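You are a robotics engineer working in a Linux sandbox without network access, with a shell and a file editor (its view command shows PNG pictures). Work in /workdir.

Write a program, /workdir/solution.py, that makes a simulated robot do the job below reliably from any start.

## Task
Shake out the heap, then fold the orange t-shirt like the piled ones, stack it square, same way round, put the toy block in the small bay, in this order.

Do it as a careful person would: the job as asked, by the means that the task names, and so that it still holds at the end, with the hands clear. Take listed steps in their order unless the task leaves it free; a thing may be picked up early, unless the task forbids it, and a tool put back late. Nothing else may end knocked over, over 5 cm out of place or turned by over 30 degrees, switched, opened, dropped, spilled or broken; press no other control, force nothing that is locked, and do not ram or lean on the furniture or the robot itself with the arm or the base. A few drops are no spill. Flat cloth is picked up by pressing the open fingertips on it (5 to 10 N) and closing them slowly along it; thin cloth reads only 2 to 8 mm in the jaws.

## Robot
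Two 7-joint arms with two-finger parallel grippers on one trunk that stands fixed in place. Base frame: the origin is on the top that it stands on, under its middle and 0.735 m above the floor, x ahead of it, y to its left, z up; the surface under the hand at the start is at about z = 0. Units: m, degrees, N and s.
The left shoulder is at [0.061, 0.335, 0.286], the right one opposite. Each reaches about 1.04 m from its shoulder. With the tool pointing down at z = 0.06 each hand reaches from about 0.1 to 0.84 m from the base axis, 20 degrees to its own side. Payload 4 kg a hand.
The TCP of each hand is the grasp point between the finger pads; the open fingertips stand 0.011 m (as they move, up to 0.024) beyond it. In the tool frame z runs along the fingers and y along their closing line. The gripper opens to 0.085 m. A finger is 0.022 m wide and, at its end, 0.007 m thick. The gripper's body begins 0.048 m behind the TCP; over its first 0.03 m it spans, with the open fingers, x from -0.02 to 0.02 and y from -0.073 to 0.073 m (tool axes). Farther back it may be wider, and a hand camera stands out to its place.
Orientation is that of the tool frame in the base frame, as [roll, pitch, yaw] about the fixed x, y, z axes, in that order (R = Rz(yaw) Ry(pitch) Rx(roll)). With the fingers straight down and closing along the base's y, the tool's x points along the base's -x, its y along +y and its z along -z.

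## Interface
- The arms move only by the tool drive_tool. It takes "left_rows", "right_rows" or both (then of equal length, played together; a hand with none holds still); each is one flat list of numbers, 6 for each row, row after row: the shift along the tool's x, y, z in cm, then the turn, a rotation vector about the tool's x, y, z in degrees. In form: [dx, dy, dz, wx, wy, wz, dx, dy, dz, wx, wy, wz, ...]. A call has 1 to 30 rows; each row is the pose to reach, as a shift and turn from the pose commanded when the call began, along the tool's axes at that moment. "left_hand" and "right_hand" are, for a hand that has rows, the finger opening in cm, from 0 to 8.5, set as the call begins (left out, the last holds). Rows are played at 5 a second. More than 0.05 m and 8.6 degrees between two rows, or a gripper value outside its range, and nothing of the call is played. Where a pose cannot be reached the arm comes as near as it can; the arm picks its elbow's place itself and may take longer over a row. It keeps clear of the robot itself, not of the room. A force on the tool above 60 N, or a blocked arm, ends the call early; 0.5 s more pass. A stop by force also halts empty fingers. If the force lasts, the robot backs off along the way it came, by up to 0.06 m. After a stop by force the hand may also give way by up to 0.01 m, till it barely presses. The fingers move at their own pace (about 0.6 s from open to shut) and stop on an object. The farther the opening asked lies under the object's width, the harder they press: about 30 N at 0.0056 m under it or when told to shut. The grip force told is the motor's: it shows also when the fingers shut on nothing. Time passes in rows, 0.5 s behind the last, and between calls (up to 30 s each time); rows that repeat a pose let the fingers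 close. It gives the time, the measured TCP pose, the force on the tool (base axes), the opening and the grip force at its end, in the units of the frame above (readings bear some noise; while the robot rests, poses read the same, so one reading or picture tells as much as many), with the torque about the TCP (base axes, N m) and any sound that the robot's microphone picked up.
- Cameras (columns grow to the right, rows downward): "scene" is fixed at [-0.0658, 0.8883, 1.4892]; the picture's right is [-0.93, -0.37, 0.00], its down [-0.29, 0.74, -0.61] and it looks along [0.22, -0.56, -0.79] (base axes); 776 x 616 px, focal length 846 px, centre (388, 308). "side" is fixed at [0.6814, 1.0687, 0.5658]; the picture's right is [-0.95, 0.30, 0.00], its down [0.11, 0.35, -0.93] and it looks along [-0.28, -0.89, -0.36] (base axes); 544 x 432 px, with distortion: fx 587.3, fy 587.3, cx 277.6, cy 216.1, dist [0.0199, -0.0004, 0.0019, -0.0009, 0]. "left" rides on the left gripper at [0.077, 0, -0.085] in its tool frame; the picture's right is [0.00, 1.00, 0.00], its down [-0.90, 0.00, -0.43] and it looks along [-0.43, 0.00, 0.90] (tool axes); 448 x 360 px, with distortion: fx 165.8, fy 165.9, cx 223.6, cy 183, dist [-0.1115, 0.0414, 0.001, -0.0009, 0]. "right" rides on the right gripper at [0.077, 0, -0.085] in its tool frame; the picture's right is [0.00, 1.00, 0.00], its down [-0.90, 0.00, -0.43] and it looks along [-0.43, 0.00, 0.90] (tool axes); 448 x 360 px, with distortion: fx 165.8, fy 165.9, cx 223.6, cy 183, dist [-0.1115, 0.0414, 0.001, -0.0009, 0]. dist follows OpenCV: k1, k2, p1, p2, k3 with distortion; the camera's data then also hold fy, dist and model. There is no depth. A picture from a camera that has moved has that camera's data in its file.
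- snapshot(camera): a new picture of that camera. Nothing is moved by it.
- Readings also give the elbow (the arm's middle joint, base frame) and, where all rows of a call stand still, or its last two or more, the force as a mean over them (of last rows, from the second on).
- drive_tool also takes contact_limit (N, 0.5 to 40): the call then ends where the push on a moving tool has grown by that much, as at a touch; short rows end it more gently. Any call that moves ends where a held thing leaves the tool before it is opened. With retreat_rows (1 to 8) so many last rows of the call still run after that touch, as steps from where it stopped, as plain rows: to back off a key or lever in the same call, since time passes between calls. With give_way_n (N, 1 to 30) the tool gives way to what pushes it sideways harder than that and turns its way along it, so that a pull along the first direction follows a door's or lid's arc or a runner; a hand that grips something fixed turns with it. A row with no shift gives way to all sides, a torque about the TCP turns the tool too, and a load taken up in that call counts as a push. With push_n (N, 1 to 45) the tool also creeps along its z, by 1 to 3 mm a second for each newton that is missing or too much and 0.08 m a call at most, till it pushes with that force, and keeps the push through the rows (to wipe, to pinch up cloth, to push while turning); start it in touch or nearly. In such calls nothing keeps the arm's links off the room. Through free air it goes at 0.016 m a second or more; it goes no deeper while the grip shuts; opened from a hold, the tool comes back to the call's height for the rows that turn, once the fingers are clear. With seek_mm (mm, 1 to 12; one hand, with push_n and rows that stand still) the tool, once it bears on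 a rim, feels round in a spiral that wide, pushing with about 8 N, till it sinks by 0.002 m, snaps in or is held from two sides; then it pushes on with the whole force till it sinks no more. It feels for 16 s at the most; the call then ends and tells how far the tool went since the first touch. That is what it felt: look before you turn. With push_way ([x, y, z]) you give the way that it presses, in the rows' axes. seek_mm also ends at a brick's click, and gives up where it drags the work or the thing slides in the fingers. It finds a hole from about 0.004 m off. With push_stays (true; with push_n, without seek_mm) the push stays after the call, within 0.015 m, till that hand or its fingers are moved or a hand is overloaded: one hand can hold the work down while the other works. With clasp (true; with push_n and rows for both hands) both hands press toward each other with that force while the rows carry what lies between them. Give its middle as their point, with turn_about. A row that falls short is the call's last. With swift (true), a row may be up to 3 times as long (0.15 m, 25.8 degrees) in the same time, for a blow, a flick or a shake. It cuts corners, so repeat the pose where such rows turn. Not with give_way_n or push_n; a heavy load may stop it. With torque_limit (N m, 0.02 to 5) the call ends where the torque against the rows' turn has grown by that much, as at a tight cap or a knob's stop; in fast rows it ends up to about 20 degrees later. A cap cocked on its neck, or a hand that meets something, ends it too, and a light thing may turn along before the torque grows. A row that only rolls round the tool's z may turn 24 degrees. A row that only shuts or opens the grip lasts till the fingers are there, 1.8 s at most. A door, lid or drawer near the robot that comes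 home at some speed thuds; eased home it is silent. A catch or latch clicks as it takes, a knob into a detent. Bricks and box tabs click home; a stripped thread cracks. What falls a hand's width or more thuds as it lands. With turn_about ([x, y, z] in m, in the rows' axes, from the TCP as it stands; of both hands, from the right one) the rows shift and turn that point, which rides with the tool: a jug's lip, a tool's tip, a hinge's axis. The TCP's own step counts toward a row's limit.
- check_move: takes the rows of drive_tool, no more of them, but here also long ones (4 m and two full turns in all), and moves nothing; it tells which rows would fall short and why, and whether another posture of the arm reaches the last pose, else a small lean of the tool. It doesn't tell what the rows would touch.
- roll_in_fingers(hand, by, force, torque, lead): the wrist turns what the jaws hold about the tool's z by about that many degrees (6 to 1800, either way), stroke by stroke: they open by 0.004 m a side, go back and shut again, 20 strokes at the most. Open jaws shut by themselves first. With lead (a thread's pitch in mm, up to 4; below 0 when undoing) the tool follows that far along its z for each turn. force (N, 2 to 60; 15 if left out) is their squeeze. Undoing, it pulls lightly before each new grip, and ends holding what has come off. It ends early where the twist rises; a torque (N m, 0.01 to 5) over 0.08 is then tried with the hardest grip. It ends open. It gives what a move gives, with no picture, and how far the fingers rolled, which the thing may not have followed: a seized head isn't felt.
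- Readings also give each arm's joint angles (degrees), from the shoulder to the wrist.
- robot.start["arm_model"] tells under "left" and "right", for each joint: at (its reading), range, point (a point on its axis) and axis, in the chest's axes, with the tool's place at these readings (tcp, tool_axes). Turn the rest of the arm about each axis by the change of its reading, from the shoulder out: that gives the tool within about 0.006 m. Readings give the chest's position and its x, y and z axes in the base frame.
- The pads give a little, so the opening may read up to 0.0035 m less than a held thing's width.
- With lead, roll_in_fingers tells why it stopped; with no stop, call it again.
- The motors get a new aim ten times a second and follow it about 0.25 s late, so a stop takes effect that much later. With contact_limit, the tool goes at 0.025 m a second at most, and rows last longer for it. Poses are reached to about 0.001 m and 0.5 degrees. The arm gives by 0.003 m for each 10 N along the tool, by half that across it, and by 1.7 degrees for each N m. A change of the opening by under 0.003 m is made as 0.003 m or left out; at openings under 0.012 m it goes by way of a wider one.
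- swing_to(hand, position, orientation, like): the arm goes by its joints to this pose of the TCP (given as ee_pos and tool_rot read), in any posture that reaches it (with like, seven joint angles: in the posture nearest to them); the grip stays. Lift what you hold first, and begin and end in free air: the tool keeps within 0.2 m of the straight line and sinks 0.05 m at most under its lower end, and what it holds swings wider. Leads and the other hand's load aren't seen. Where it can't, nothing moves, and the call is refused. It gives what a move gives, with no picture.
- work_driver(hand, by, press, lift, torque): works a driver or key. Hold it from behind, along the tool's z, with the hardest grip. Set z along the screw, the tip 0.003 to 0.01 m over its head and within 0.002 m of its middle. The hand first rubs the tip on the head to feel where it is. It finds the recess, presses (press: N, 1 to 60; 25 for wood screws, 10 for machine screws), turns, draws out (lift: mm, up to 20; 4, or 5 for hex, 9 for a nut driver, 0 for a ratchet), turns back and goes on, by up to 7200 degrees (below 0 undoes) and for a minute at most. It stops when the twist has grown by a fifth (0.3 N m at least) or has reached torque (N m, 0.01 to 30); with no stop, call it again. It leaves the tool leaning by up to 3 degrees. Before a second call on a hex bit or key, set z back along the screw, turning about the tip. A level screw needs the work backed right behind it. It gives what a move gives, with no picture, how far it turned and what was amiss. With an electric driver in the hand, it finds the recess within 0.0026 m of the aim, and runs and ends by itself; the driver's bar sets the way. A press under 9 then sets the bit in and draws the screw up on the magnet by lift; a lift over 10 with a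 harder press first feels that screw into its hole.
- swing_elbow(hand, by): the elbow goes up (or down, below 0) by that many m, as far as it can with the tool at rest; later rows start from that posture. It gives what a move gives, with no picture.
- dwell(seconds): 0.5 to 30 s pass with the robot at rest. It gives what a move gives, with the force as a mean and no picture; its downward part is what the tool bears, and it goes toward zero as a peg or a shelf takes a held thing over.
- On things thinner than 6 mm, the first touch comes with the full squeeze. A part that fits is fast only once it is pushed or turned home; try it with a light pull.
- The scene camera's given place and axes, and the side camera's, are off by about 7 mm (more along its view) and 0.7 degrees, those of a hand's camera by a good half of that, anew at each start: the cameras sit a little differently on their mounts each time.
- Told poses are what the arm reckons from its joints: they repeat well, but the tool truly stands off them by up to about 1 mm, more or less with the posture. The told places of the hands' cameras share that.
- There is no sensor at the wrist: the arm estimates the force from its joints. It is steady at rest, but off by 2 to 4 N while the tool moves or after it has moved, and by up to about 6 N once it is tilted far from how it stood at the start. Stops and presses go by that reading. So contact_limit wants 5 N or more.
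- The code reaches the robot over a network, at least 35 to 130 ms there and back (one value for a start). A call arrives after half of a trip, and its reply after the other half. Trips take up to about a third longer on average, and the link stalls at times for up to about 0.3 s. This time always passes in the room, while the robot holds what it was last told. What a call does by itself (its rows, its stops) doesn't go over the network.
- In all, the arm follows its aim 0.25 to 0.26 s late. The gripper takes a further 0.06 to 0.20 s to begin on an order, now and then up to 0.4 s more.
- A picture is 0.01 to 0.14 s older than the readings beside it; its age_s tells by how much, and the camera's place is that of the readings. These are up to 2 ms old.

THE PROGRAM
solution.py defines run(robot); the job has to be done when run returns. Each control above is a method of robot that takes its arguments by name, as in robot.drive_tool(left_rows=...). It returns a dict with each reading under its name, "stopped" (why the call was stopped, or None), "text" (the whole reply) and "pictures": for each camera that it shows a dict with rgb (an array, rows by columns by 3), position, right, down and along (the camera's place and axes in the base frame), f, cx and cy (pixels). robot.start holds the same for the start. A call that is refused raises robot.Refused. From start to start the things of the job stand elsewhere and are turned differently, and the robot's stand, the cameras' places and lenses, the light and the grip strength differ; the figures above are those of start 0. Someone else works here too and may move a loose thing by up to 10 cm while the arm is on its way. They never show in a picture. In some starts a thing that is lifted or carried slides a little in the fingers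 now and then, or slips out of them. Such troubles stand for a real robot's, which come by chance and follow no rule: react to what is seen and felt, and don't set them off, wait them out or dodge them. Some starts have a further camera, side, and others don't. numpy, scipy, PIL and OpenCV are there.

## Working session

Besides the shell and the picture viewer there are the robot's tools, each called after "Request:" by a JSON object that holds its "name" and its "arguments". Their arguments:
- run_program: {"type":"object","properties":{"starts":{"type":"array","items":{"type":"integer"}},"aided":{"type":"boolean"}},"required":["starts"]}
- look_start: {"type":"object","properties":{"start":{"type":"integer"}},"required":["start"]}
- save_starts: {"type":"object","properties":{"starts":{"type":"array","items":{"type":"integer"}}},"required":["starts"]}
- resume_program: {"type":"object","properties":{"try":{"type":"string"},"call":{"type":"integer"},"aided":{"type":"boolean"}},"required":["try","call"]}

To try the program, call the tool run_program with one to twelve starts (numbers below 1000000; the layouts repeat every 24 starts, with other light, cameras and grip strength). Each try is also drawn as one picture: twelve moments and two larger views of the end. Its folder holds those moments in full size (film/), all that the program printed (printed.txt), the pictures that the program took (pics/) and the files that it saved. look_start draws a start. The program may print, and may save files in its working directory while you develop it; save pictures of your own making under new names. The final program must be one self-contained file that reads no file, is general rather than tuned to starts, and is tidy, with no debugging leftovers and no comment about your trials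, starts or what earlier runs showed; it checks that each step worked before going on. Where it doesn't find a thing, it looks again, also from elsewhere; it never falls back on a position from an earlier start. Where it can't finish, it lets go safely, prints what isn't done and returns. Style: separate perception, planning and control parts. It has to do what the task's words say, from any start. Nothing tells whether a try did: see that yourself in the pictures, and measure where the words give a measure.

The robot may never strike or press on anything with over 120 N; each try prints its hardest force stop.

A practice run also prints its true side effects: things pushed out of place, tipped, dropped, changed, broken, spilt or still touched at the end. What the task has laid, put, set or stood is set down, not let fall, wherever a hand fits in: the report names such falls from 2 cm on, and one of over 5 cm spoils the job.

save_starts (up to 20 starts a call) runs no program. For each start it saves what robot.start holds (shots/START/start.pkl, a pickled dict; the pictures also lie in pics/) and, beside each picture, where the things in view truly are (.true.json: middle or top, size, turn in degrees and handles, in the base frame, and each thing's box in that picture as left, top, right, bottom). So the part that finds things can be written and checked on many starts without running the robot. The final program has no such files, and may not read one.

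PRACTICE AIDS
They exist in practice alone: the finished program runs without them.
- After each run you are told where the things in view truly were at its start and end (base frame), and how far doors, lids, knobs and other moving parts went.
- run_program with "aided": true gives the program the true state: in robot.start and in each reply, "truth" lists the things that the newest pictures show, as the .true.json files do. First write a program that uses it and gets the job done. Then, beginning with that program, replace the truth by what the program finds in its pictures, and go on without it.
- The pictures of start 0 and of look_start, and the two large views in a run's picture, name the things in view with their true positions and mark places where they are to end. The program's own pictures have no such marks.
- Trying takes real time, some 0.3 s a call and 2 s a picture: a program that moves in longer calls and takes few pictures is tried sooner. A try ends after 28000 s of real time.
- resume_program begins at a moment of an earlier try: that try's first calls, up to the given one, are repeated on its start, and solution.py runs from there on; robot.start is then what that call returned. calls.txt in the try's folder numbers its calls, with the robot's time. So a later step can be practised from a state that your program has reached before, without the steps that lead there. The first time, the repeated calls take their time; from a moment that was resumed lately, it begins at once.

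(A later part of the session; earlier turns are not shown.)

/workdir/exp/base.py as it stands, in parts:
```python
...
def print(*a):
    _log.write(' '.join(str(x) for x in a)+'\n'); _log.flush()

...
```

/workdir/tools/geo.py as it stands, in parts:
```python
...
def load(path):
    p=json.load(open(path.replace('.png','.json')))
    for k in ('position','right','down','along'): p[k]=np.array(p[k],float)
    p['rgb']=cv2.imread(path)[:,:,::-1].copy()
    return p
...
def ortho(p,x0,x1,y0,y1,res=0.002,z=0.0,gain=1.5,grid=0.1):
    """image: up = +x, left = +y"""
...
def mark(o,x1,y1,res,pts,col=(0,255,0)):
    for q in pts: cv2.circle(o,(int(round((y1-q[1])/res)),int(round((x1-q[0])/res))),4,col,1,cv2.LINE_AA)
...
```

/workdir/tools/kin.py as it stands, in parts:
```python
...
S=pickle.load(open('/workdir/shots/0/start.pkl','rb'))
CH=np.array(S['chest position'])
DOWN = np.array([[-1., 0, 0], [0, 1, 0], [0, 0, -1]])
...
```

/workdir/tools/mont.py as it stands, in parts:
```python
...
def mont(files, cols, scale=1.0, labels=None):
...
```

```bash
mkdir -p /workdir/src; cd /workdir; cat > src/a_head.py <<'E'
"""Shake out a t-shirt, fold it, stack it on the pile and put the toy block away.

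Parts: geometry, perception (pictures -> places), planning (places -> hand paths),
control (paths -> robot calls) and the job itself. Units are m and degrees.
"""
import itertools
import math
from collections import namedtuple

import cv2
import numpy as np
from scipy.spatial.transform import Rotation

HANDS = ("left", "right")
SIDE = {"left": 1, "right": -1}


class Setback(Exception):
    """A step did not work."""


# ---------------------------------------------------------------- geometry

def unit(heading):
    return np.array([math.cos(math.radians(heading)), math.sin(math.radians(heading))])


def heading_of(vector):
    return math.degrees(math.atan2(vector[1], vector[0]))


def wrap(angle):
    return (angle + 180) % 360 - 180


class Frame:
    """A place on the table with a heading: 'ahead' runs along it, 'left' across it."""

    def __init__(self, origin, heading):
        self.origin, self.heading = np.array(origin[:2], float), heading
        self.axes = np.array([unit(heading), unit(heading + 90)])

    def at(self, ahead, left=0.0):
        return self.origin + ahead * self.axes[0] + left * self.axes[1]

    def local(self, points):
        return (np.asarray(points)[..., :2] - self.origin) @ self.axes.T


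class Box(Frame):
    """A rectangle about its middle, 'length' along the heading."""

    def __init__(self, origin, heading, length, width):
        super().__init__(origin, heading)
        self.length, self.width = length, width

    def corners(self):
        return np.array([self.at(a * self.length / 2, b * self.width / 2)
                         for a, b in ((1, 1), (1, -1), (-1, -1), (-1, 1))])

    def facing(self, heading):
        """The same rectangle, described from the side nearest to this heading."""
        quarters = round(wrap(heading - self.heading) / 90)
        size = (self.width, self.length) if quarters % 2 else (self.length, self.width)
        return Box(self.origin, wrap(self.heading + 90 * quarters), *size)

E
cat > src/b_see.py <<'E'

# -------------------------------------------------------------- perception

# Colours as ranges of log(red/green) and log(green/blue), with the table top as white.
ORANGE = ((0.36, 1.4), (0.36, 1.4))
TEAL = ((-0.9, -0.36), (-0.06, 0.14))
TRAY_WOOD = ((0.04, 0.24), (0.13, 0.45))
BLOCK_WOOD = ((0.14, 0.75), (0.14, 0.45))
TABLE_GREY = ((-0.07, 0.07), (-0.08, 0.09))
PACKETS = (((0.6, 1.4), (-0.1, 0.25)), ((0.03, 0.27), (0.58, 1.3)),
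           ((-0.8, -0.35), (0.2, 0.45)), ((-0.6, -0.25), (-0.5, -0.25)))

PILE_TOP, TRAY_RIM, BLOCK_SIZE, PACKET_MIDDLE = 0.047, 0.018, 0.04, 0.03


class View:
    """One picture, balanced to the table's white, to be read at points of the base frame."""

    def __init__(self, picture, opening=None):
        self.camera = picture
        self.position = np.array(picture["position"], float)
        image = cv2.GaussianBlur(picture["rgb"].astype(np.float32), (0, 0), 0.7) + 4
        self.clear = np.ones(image.shape[:2], np.float32)
        if opening is not None:
            row, column = np.indices(self.clear.shape)
            below = row - picture["cy"] - 5
            self.clear[(below > 0) & (abs(column - picture["cx"]) < 22 + 700 * opening + 1.25 * below)] = 0
        pixels = image[self.clear > 0][::7]
        light = pixels.mean(1)
        pale = (np.ptp(pixels, axis=1) < 0.3 * pixels.max(1)) & (light > np.percentile(light, 45))
        self.image = image / np.median(pixels[pale] if pale.any() else pixels, axis=0)

    def project(self, points):
        camera, ray = self.camera, points - self.position
        depth = np.maximum(ray @ camera["along"], 1e-3)
        x, y = ray @ camera["right"] / depth, ray @ camera["down"] / depth
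        k1, k2, p1, p2, k3 = camera.get("dist", np.zeros(5))
        r2 = np.minimum(x * x + y * y, 25)
        gain = 1 + r2 * (k1 + r2 * (k2 + r2 * k3))
        x, y = (x * gain + 2 * p1 * x * y + p2 * (r2 + 2 * x * x),
                y * gain + 2 * p2 * x * y + p1 * (r2 + 2 * y * y))
        return (np.clip(camera["cx"] + camera["f"] * x, -9, 9999).astype(np.float32),
                np.clip(camera["cy"] + camera.get("fy", camera["f"]) * y, -9, 9999).astype(np.float32))


class Grid:
    """Square cells over a box on the table; rows run ahead and columns to the left."""

    def __init__(self, box, cell):
        self.box, self.cell = box, cell
        ahead, left = np.meshgrid(np.arange(-box.length / 2, box.length / 2, cell),
                                  np.arange(-box.width / 2, box.width / 2, cell), indexing="ij")
        self.points = box.origin + np.dstack([ahead, left]) @ box.axes

    def index(self, points):
        cells = (self.box.local(points) + (self.box.length / 2, self.box.width / 2)) / self.cell
        cells = np.clip(np.rint(cells).astype(int), 0, np.array(self.points.shape[:2]) - 1)
        return cells[..., 0], cells[..., 1]

    def disc(self, radius):
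        size = 2 * round(radius / self.cell) + 1
        return cv2.getStructuringElement(cv2.MORPH_ELLIPSE, (size, size))

    def morph(self, mask, operation, radius):
        return cv2.morphologyEx(mask.astype(np.uint8), operation, self.disc(radius)) > 0

    def blobs(self, mask, smallest, largest=10.0):
        """The connected parts of a mask with an area in this range, the largest first."""
        count, labels, stats, _ = cv2.connectedComponentsWithStats(mask.astype(np.uint8))
        areas = stats[:, cv2.CC_STAT_AREA] * self.cell ** 2
        return [labels == k for k in sorted(range(1, count), key=lambda k: -areas[k])
                if smallest <= areas[k] <= largest]

    def outline(self, mask):
        contours, _ = cv2.findContours(mask.astype(np.uint8), cv2.RETR_EXTERNAL, cv2.CHAIN_APPROX_NONE)
        cells = max(contours, key=len)[:, 0]
        return self.points[cells[:, 1], cells[:, 0]]


class Plan:
    """What a view shows of a level plane, seen from straight above."""

    def __init__(self, view, grid, height):
        u, v = view.project(np.dstack([grid.points, np.full(grid.points.shape[:2], height)]))
        self.seen = cv2.remap(view.clear, u, v, cv2.INTER_LINEAR) > 0.99
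        colour = np.log(cv2.remap(view.image, u, v, cv2.INTER_LINEAR, borderValue=(1, 1, 1)))
        self.red, self.yellow = colour[..., 0] - colour[..., 1], colour[..., 1] - colour[..., 2]
        self.light = np.exp(colour.max(2))

    def coloured(self, colour):
        (red_low, red_high), (yellow_low, yellow_high) = colour
        return ((self.red > red_low) & (self.red < red_high)
                & (self.yellow > yellow_low) & (self.yellow < yellow_high) & (self.light > 0.1))

    def bare(self):
        return self.coloured(TABLE_GREY) & (self.light > 0.42)


TABLE_GRID = Grid(Box((0.45, 0), 0, 1.2, 1.9), 0.004)


def agreed(plans, masks):
    """The cells that are set in every plan that sees them: tall things lose their smear."""
    seen = np.any([plan.seen for plan in plans], axis=0)
    return seen & np.all([mask | ~plan.seen for plan, mask in zip(plans, masks)], axis=0)


def bounding_box(points):
    middle, size, angle = cv2.minAreaRect(points.astype(np.float32))
    return Box(middle, angle, *size)


def edge(points, frame, start, end):
    """The line (offset, slope) that bounds the points ahead of the frame, over a stretch across it."""
    ahead, left = frame.local(points).T
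    stations = np.linspace(start, end, 13)
    near = [ahead[abs(left - station) < 0.004] for station in stations]
    if sum(len(part) > 0 for part in near) < 7:
        raise Setback("an edge is not in sight")
    across, reach = np.array([(station, part.max()) for station, part in zip(stations, near) if len(part)]).T
    first, second = np.triu_indices(len(across), 3)
    slope = np.median((reach[second] - reach[first]) / (across[second] - across[first]))
    return np.median(reach - slope * across), slope


def fitted_box(points, heading):
    """The rectangle through the middle stretches of an outline's four sides."""
    box = bounding_box(points).facing(heading)
    for _ in range(2):
        spans = (0.36 * box.width, 0.36 * box.length) * 2
        sides = [edge(points, Frame(box.origin, box.heading + 90 * k), -span, span) for k, span in enumerate(spans)]
        (front, left, back, right), slopes = np.array(sides).T
        turn = math.degrees(math.atan(np.average(slopes, weights=np.square(spans))))
        box = Box(box.at((front - back) / 2, (left - right) / 2), box.heading - turn, front + back, left + right)
    return box


def find_back_wall(views):
    """The row of packets along the back wall, as a frame that faces the wall."""
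    spots = []
    for view in views:
        plan = Plan(view, TABLE_GRID, PACKET_MIDDLE)
        for colour in PACKETS:
            mask = TABLE_GRID.morph(plan.coloured(colour) & (plan.light > 0.3), cv2.MORPH_OPEN, 0.008)
            spots += [TABLE_GRID.points[blob].mean(0) for blob in TABLE_GRID.blobs(mask, 0.0009, 0.009)]
    spots = np.array([spot for spot in spots if spot[0] > 0.25])
    best = spots[:0]
    for one, other in itertools.combinations(spots, 2):
        if np.linalg.norm(one - other) > 0.15:
            row = spots[abs(Frame(one, heading_of(other - one)).local(spots)[:, 1]) < 0.02]
            best = max(best, row, key=len)
    if len(best) < 3:
        return None
    normal = np.linalg.svd(best - best.mean(0))[2][1]
    return Frame(best.mean(0), heading_of(normal * np.sign(normal @ best.mean(0))))


def find_cloth(views, grid, height):
    """The cells that the orange shirt covers."""
    plans = [Plan(view, grid, height) for view in views]
    mask = grid.morph(agreed(plans, [plan.coloured(ORANGE) for plan in plans]), cv2.MORPH_CLOSE, 0.004)
    blobs = grid.blobs(mask, 0.012)
    return blobs[0] if blobs else None


def collar_strength(view, box, height):
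    """How much seam shows in the middle of the box's front end."""
    grid = Grid(Box(box.at(box.length / 2 - 0.045), box.heading, 0.05, 0.09), 0.002)
    light = np.log(Plan(view, grid, height).light)
    return np.abs(cv2.GaussianBlur(light, (0, 0), 1) - cv2.GaussianBlur(light, (0, 0), 4)).mean()


def find_pile(views):
    """The top shirt of the pile, heading for its collar, and the tray, heading the same way."""
    found = []
    for view in views:
        plan = Plan(view, TABLE_GRID, PILE_TOP)
        for blob in TABLE_GRID.blobs(plan.coloured(TEAL) & plan.seen, 0.02, 0.07):
            rim = TABLE_GRID.morph(blob, cv2.MORPH_DILATE, 0.05) & ~blob
            whole = plan.seen[TABLE_GRID.morph(blob, cv2.MORPH_DILATE, 0.008)].all()
            if whole and plan.coloured(TRAY_WOOD)[rim].mean() > 0.2:
                middle = TABLE_GRID.points[blob].mean(0)
                found.append((np.linalg.norm(view.position[:2] - middle), view, middle))
    if not found:
        return None
    _, view, middle = min(found, key=lambda item: item[0])
    grid = Grid(Box(middle, 0, 0.6, 0.6), 0.002)
    points = grid.outline(grid.blobs(Plan(view, grid, PILE_TOP - 0.008).coloured(TEAL), 0)[0])
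    rough = bounding_box(points)
    pile = fitted_box(points, rough.heading + (0 if rough.length > rough.width else 90))
    pile = max(pile, pile.facing(pile.heading + 180), key=lambda box: collar_strength(view, box, PILE_TOP))
    plan = Plan(view, grid, TRAY_RIM)
    mask = grid.morph(plan.coloured(TRAY_WOOD) | plan.coloured(TEAL), cv2.MORPH_CLOSE, 0.012)
    mask = grid.blobs(grid.morph(mask, cv2.MORPH_OPEN, 0.01), 0)[0]
    return pile, fitted_box(grid.outline(mask), pile.heading)


def find_block(views, wall):
    """The toy block's top face, from the view that looks down on it most steeply."""
    found = []
    for view in views:
        plan = Plan(view, TABLE_GRID, BLOCK_SIZE)
        mask = TABLE_GRID.morph(plan.coloured(BLOCK_WOOD) & plan.seen, cv2.MORPH_OPEN, 0.008)
        for blob in TABLE_GRID.blobs(mask, 0.0009, 0.005):
            middle = TABLE_GRID.points[blob].mean(0)
            rim = TABLE_GRID.morph(blob, cv2.MORPH_DILATE, 0.03) & ~TABLE_GRID.morph(blob, cv2.MORPH_DILATE, 0.012)
            lettered = np.percentile(plan.red[blob], 90) > 0.29
            if lettered and plan.bare()[rim].mean() > 0.55 and wall.local(middle)[0] < -0.08:
                offset = view.position[:2] - middle
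                found.append((np.linalg.norm(offset) / view.position[2], view, middle))
    if not found:
        return None
    _, view, middle = min(found, key=lambda item: item[0])
    grid = Grid(Box(middle, 0, 0.14, 0.14), 0.001)
    mask = grid.morph(Plan(view, grid, BLOCK_SIZE).coloured(BLOCK_WOOD), cv2.MORPH_OPEN, 0.003)
    return bounding_box(grid.outline(grid.blobs(mask, 0)[0]))


def free_room(views, cloth, solids):
    """For each cell of the table, how far it is to the nearest thing that is not the shirt."""
    plans = [Plan(view, TABLE_GRID, 0.0) for view in views]
    taken = agreed(plans, [~plan.bare() & ~plan.coloured(ORANGE) for plan in plans])
    taken &= ~TABLE_GRID.morph(cloth, cv2.MORPH_DILATE, 0.03)
    taken = TABLE_GRID.morph(taken, cv2.MORPH_OPEN, 0.008)
    for box in solids:
        taken |= (abs(box.local(TABLE_GRID.points)) < (box.length / 2, box.width / 2)).all(2)
    return cv2.distanceTransform((~taken).astype(np.uint8), cv2.DIST_L2, 5) * TABLE_GRID.cell

E
cat > tools/s.py <<'E'
from tools.v import *
import json,time
def mod(parts=('a_head','b_see')):
    g={}; exec(compile(''.join(open(f'/workdir/src/{p}.py').read() for p in parts),'src','exec'),g)
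    import types; return types.SimpleNamespace(**g)
def truth(i):
    T={}
    for f in glob.glob(f'/workdir/shots/{i}/pics/*.true.json'):
        for t in json.load(open(f))['things']: T[t['name']]=t
    return T
def start(i): return pk(f'/workdir/shots/{i}/start.pkl')
E
python - <<'E'
from tools.s import *
S=mod(); ims=[]
for i in range(24):
    s=start(i); T=truth(i); t0=time.time()
    V=[S.View(s['pictures'][h],0.085) for h in S.HANDS]; F=[S.View(s['pictures'][h]) for h in ('scene','side')]
    w=S.find_back_wall(V); c=S.find_cloth(V,S.TABLE_GRID,0.005); 
    try: p=S.find_pile(V)
    except S.Setback as e: p=None
    b=S.find_block(V+F,w)
    te=T['folded teal t-shirt']; tr=T['memory tray']
    print(i,'wall %.0f %.3f'%(w.heading,w.origin@w.axes[0]),'heap',c is not None and (S.TABLE_GRID.points[c].mean(0)-T['orange t-shirt']['centre'][:2]).round(2),
      'pile',p and ((p[0].origin-te['centre'][:2]).round(3),round(S.wrap(p[0].heading-te['yaw']-90)),round(p[0].length,3),round(p[0].width,3),(p[1].origin-tr['centre'][:2]).round(3),round(p[1].length,3),round(p[1].width,3)),
      'blk',b and (b.origin-T['toy block']['centre'][:2]).round(3),round(time.time()-t0,1))
E
```

```text
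0 wall -0 0.880 heap False pile (array([-0.003,  0.002]), 1, np.float64(0.205), np.float64(0.173), array([0.001, 0.007]), np.float64(0.355), np.float64(0.249)) blk [0.006 0.   ] 0.2
1 wall 4 0.868 heap False pile None blk [-0.004 -0.002] 0.2
2 wall -1 0.821 heap [-0.01  0.05] pile None blk [ 0.002 -0.016] 0.2
3 wall -1 0.875 heap False pile (array([-0.008, -0.002]), 1, np.float64(0.211), np.float64(0.174), array([-0.001,  0.004]), np.float64(0.353), np.float64(0.25)) blk [-0.002 -0.006] 0.2
4 wall 0 0.882 heap False pile (array([-0.008, -0.002]), 0, np.float64(0.208), np.float64(0.174), array([0.007, 0.005]), np.float64(0.337), np.float64(0.252)) blk [ 0.004 -0.008] 0.2
5 wall -1 0.870 heap False pile (array([-0.014,  0.002]), 0, np.float64(0.205), np.float64(0.172), array([-0.006,  0.003]), np.float64(0.359), np.float64(0.252)) blk [-0.011 -0.001] 0.2
6 wall 1 0.875 heap False pile (array([-0.005,  0.   ]), 1, np.float64(0.205), np.float64(0.174), array([0.   , 0.004]), np.float64(0.36), np.float64(0.251)) blk [-0.003 -0.006] 0.2
7 wall 45 0.619 heap [0.01 0.  ] pile None blk [ 0.023 -0.015] 0.2
8 wall -1 0.839 heap [0.   0.03] pile None blk [-0.002 -0.007] 0.2
9 wall 1 0.875 heap [-0.03  0.05] pile (array([-0.005,  0.001]), 0, np.float64(0.201), np.float64(0.168), array([0.003, 0.005]), np.float64(0.35), np.float64(0.246)) blk [ 0.004 -0.008] 0.2
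10 wall -7 0.860 heap False pile (array([-0.004, -0.003]), -1, np.float64(0.202), np.float64(0.168), array([0.001, 0.001]), np.float64(0.351), np.float64(0.245)) blk [0.003 0.001] 0.2
11 wall 0 0.878 heap [-0.02  0.05] pile None blk [-0.004 -0.004] 0.2
12 wall 5 0.837 heap False pile None blk [0.013 0.013] 0.2
13 wall 0 0.879 heap False pile (array([0.003, 0.002]), 1, np.float64(0.204), np.float64(0.171), array([0.015, 0.   ]), np.float64(0.347), np.float64(0.248)) blk [-0.005 -0.006] 0.2
14 wall -2 0.819 heap False pile (array([-0.014,  0.002]), 1, np.float64(0.204), np.float64(0.17), array([-0.001,  0.001]), np.float64(0.341), np.float64(0.248)) blk [0.002 0.   ] 0.2
15 wall -0 0.881 heap [-0.01  0.04] pile (array([-0.004, -0.002]), 1, np.float64(0.207), np.float64(0.171), array([ 0.033, -0.001]), np.float64(0.292), np.float64(0.247)) blk [ 0.    -0.008] 0.2
16 wall 1 0.858 heap [-0.   -0.08] pile None blk [ 0.01  -0.001] 0.2Traceback (most recent call last):
  File "<stdin>", line 10, in <module>
KeyError: 'memory tray'
```

```bash
cd /workdir; python - <<'E'
from tools.s import *
T=truth(0)
for k in ('folded teal t-shirt','folded blue t-shirt','memory tray','small bay','toy block'): print(T[k])
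ims=[]
def corners(t,z):
    c=np.array(t['centre'][:2]); a=np.radians(t['yaw']); u=np.array([np.cos(a),np.sin(a)]); v=np.array([-u[1],u[0]])
    return [c+i*t['size'][0]/2*u+j*t['size'][1]/2*v for i,j in((1,1),(1,-1),(-1,-1),(-1,1))]
for i,cam in ((23,'right'),(10,'right'),(10,'scene')):
    s=start(i); T=truth(i); t=T['folded teal t-shirt']; c=t['centre']; p=s['pictures'][cam]
    o=ortho(p,c[0]-.2,c[0]+.2,c[1]-.17,c[1]+.17,res=0.0008,z=0.04,grid=0,gain=1.8)
    mark(o,c[0]+.2,c[1]+.17,0.0008,corners(t,0)); mark(o,c[0]+.2,c[1]+.17,0.0008,corners(T['folded blue t-shirt'],0),(255,0,0)); ims.append(o)
cv2.imwrite('out/a.png',mont(ims,3,1.0))
E
```

```text
{'name': 'folded teal t-shirt', 'centre': [0.415, -0.418, 0.036], 'size': [0.189, 0.229, 0.021], 'yaw': -82.0, 'tilt': 0, 'foot_top_z': [0.026, 0.047], 'box': [-90, 63, 59, 179]}
{'name': 'folded blue t-shirt', 'centre': [0.429, -0.42, 0.015], 'size': [0.189, 0.229, 0.021], 'yaw': -85.0, 'tilt': 0, 'foot_top_z': [0.003, 0.027], 'box': [2, 84, 65, 178]}
{'name': 'memory tray', 'centre': [0.385, -0.425, 0.009], 'size': [0.25, 0.36, 0.018], 'yaw': -83.0, 'tilt': 0, 'foot_top_z': [0.0, 0.018], 'box': [-130, -37, 89, 192]}
{'name': 'small bay', 'top': [0.247, -0.442, 0.005], 'size': [0.238, 0.07], 'yaw': -83.0}
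{'name': 'toy block', 'centre': [0.347, 0.271, 0.02], 'size': [0.04, 0.04, 0.04], 'yaw': -72.0, 'tilt': 0, 'foot_top_z': [0.0, 0.04], 'box': [274, 90, 300, 114]}
```

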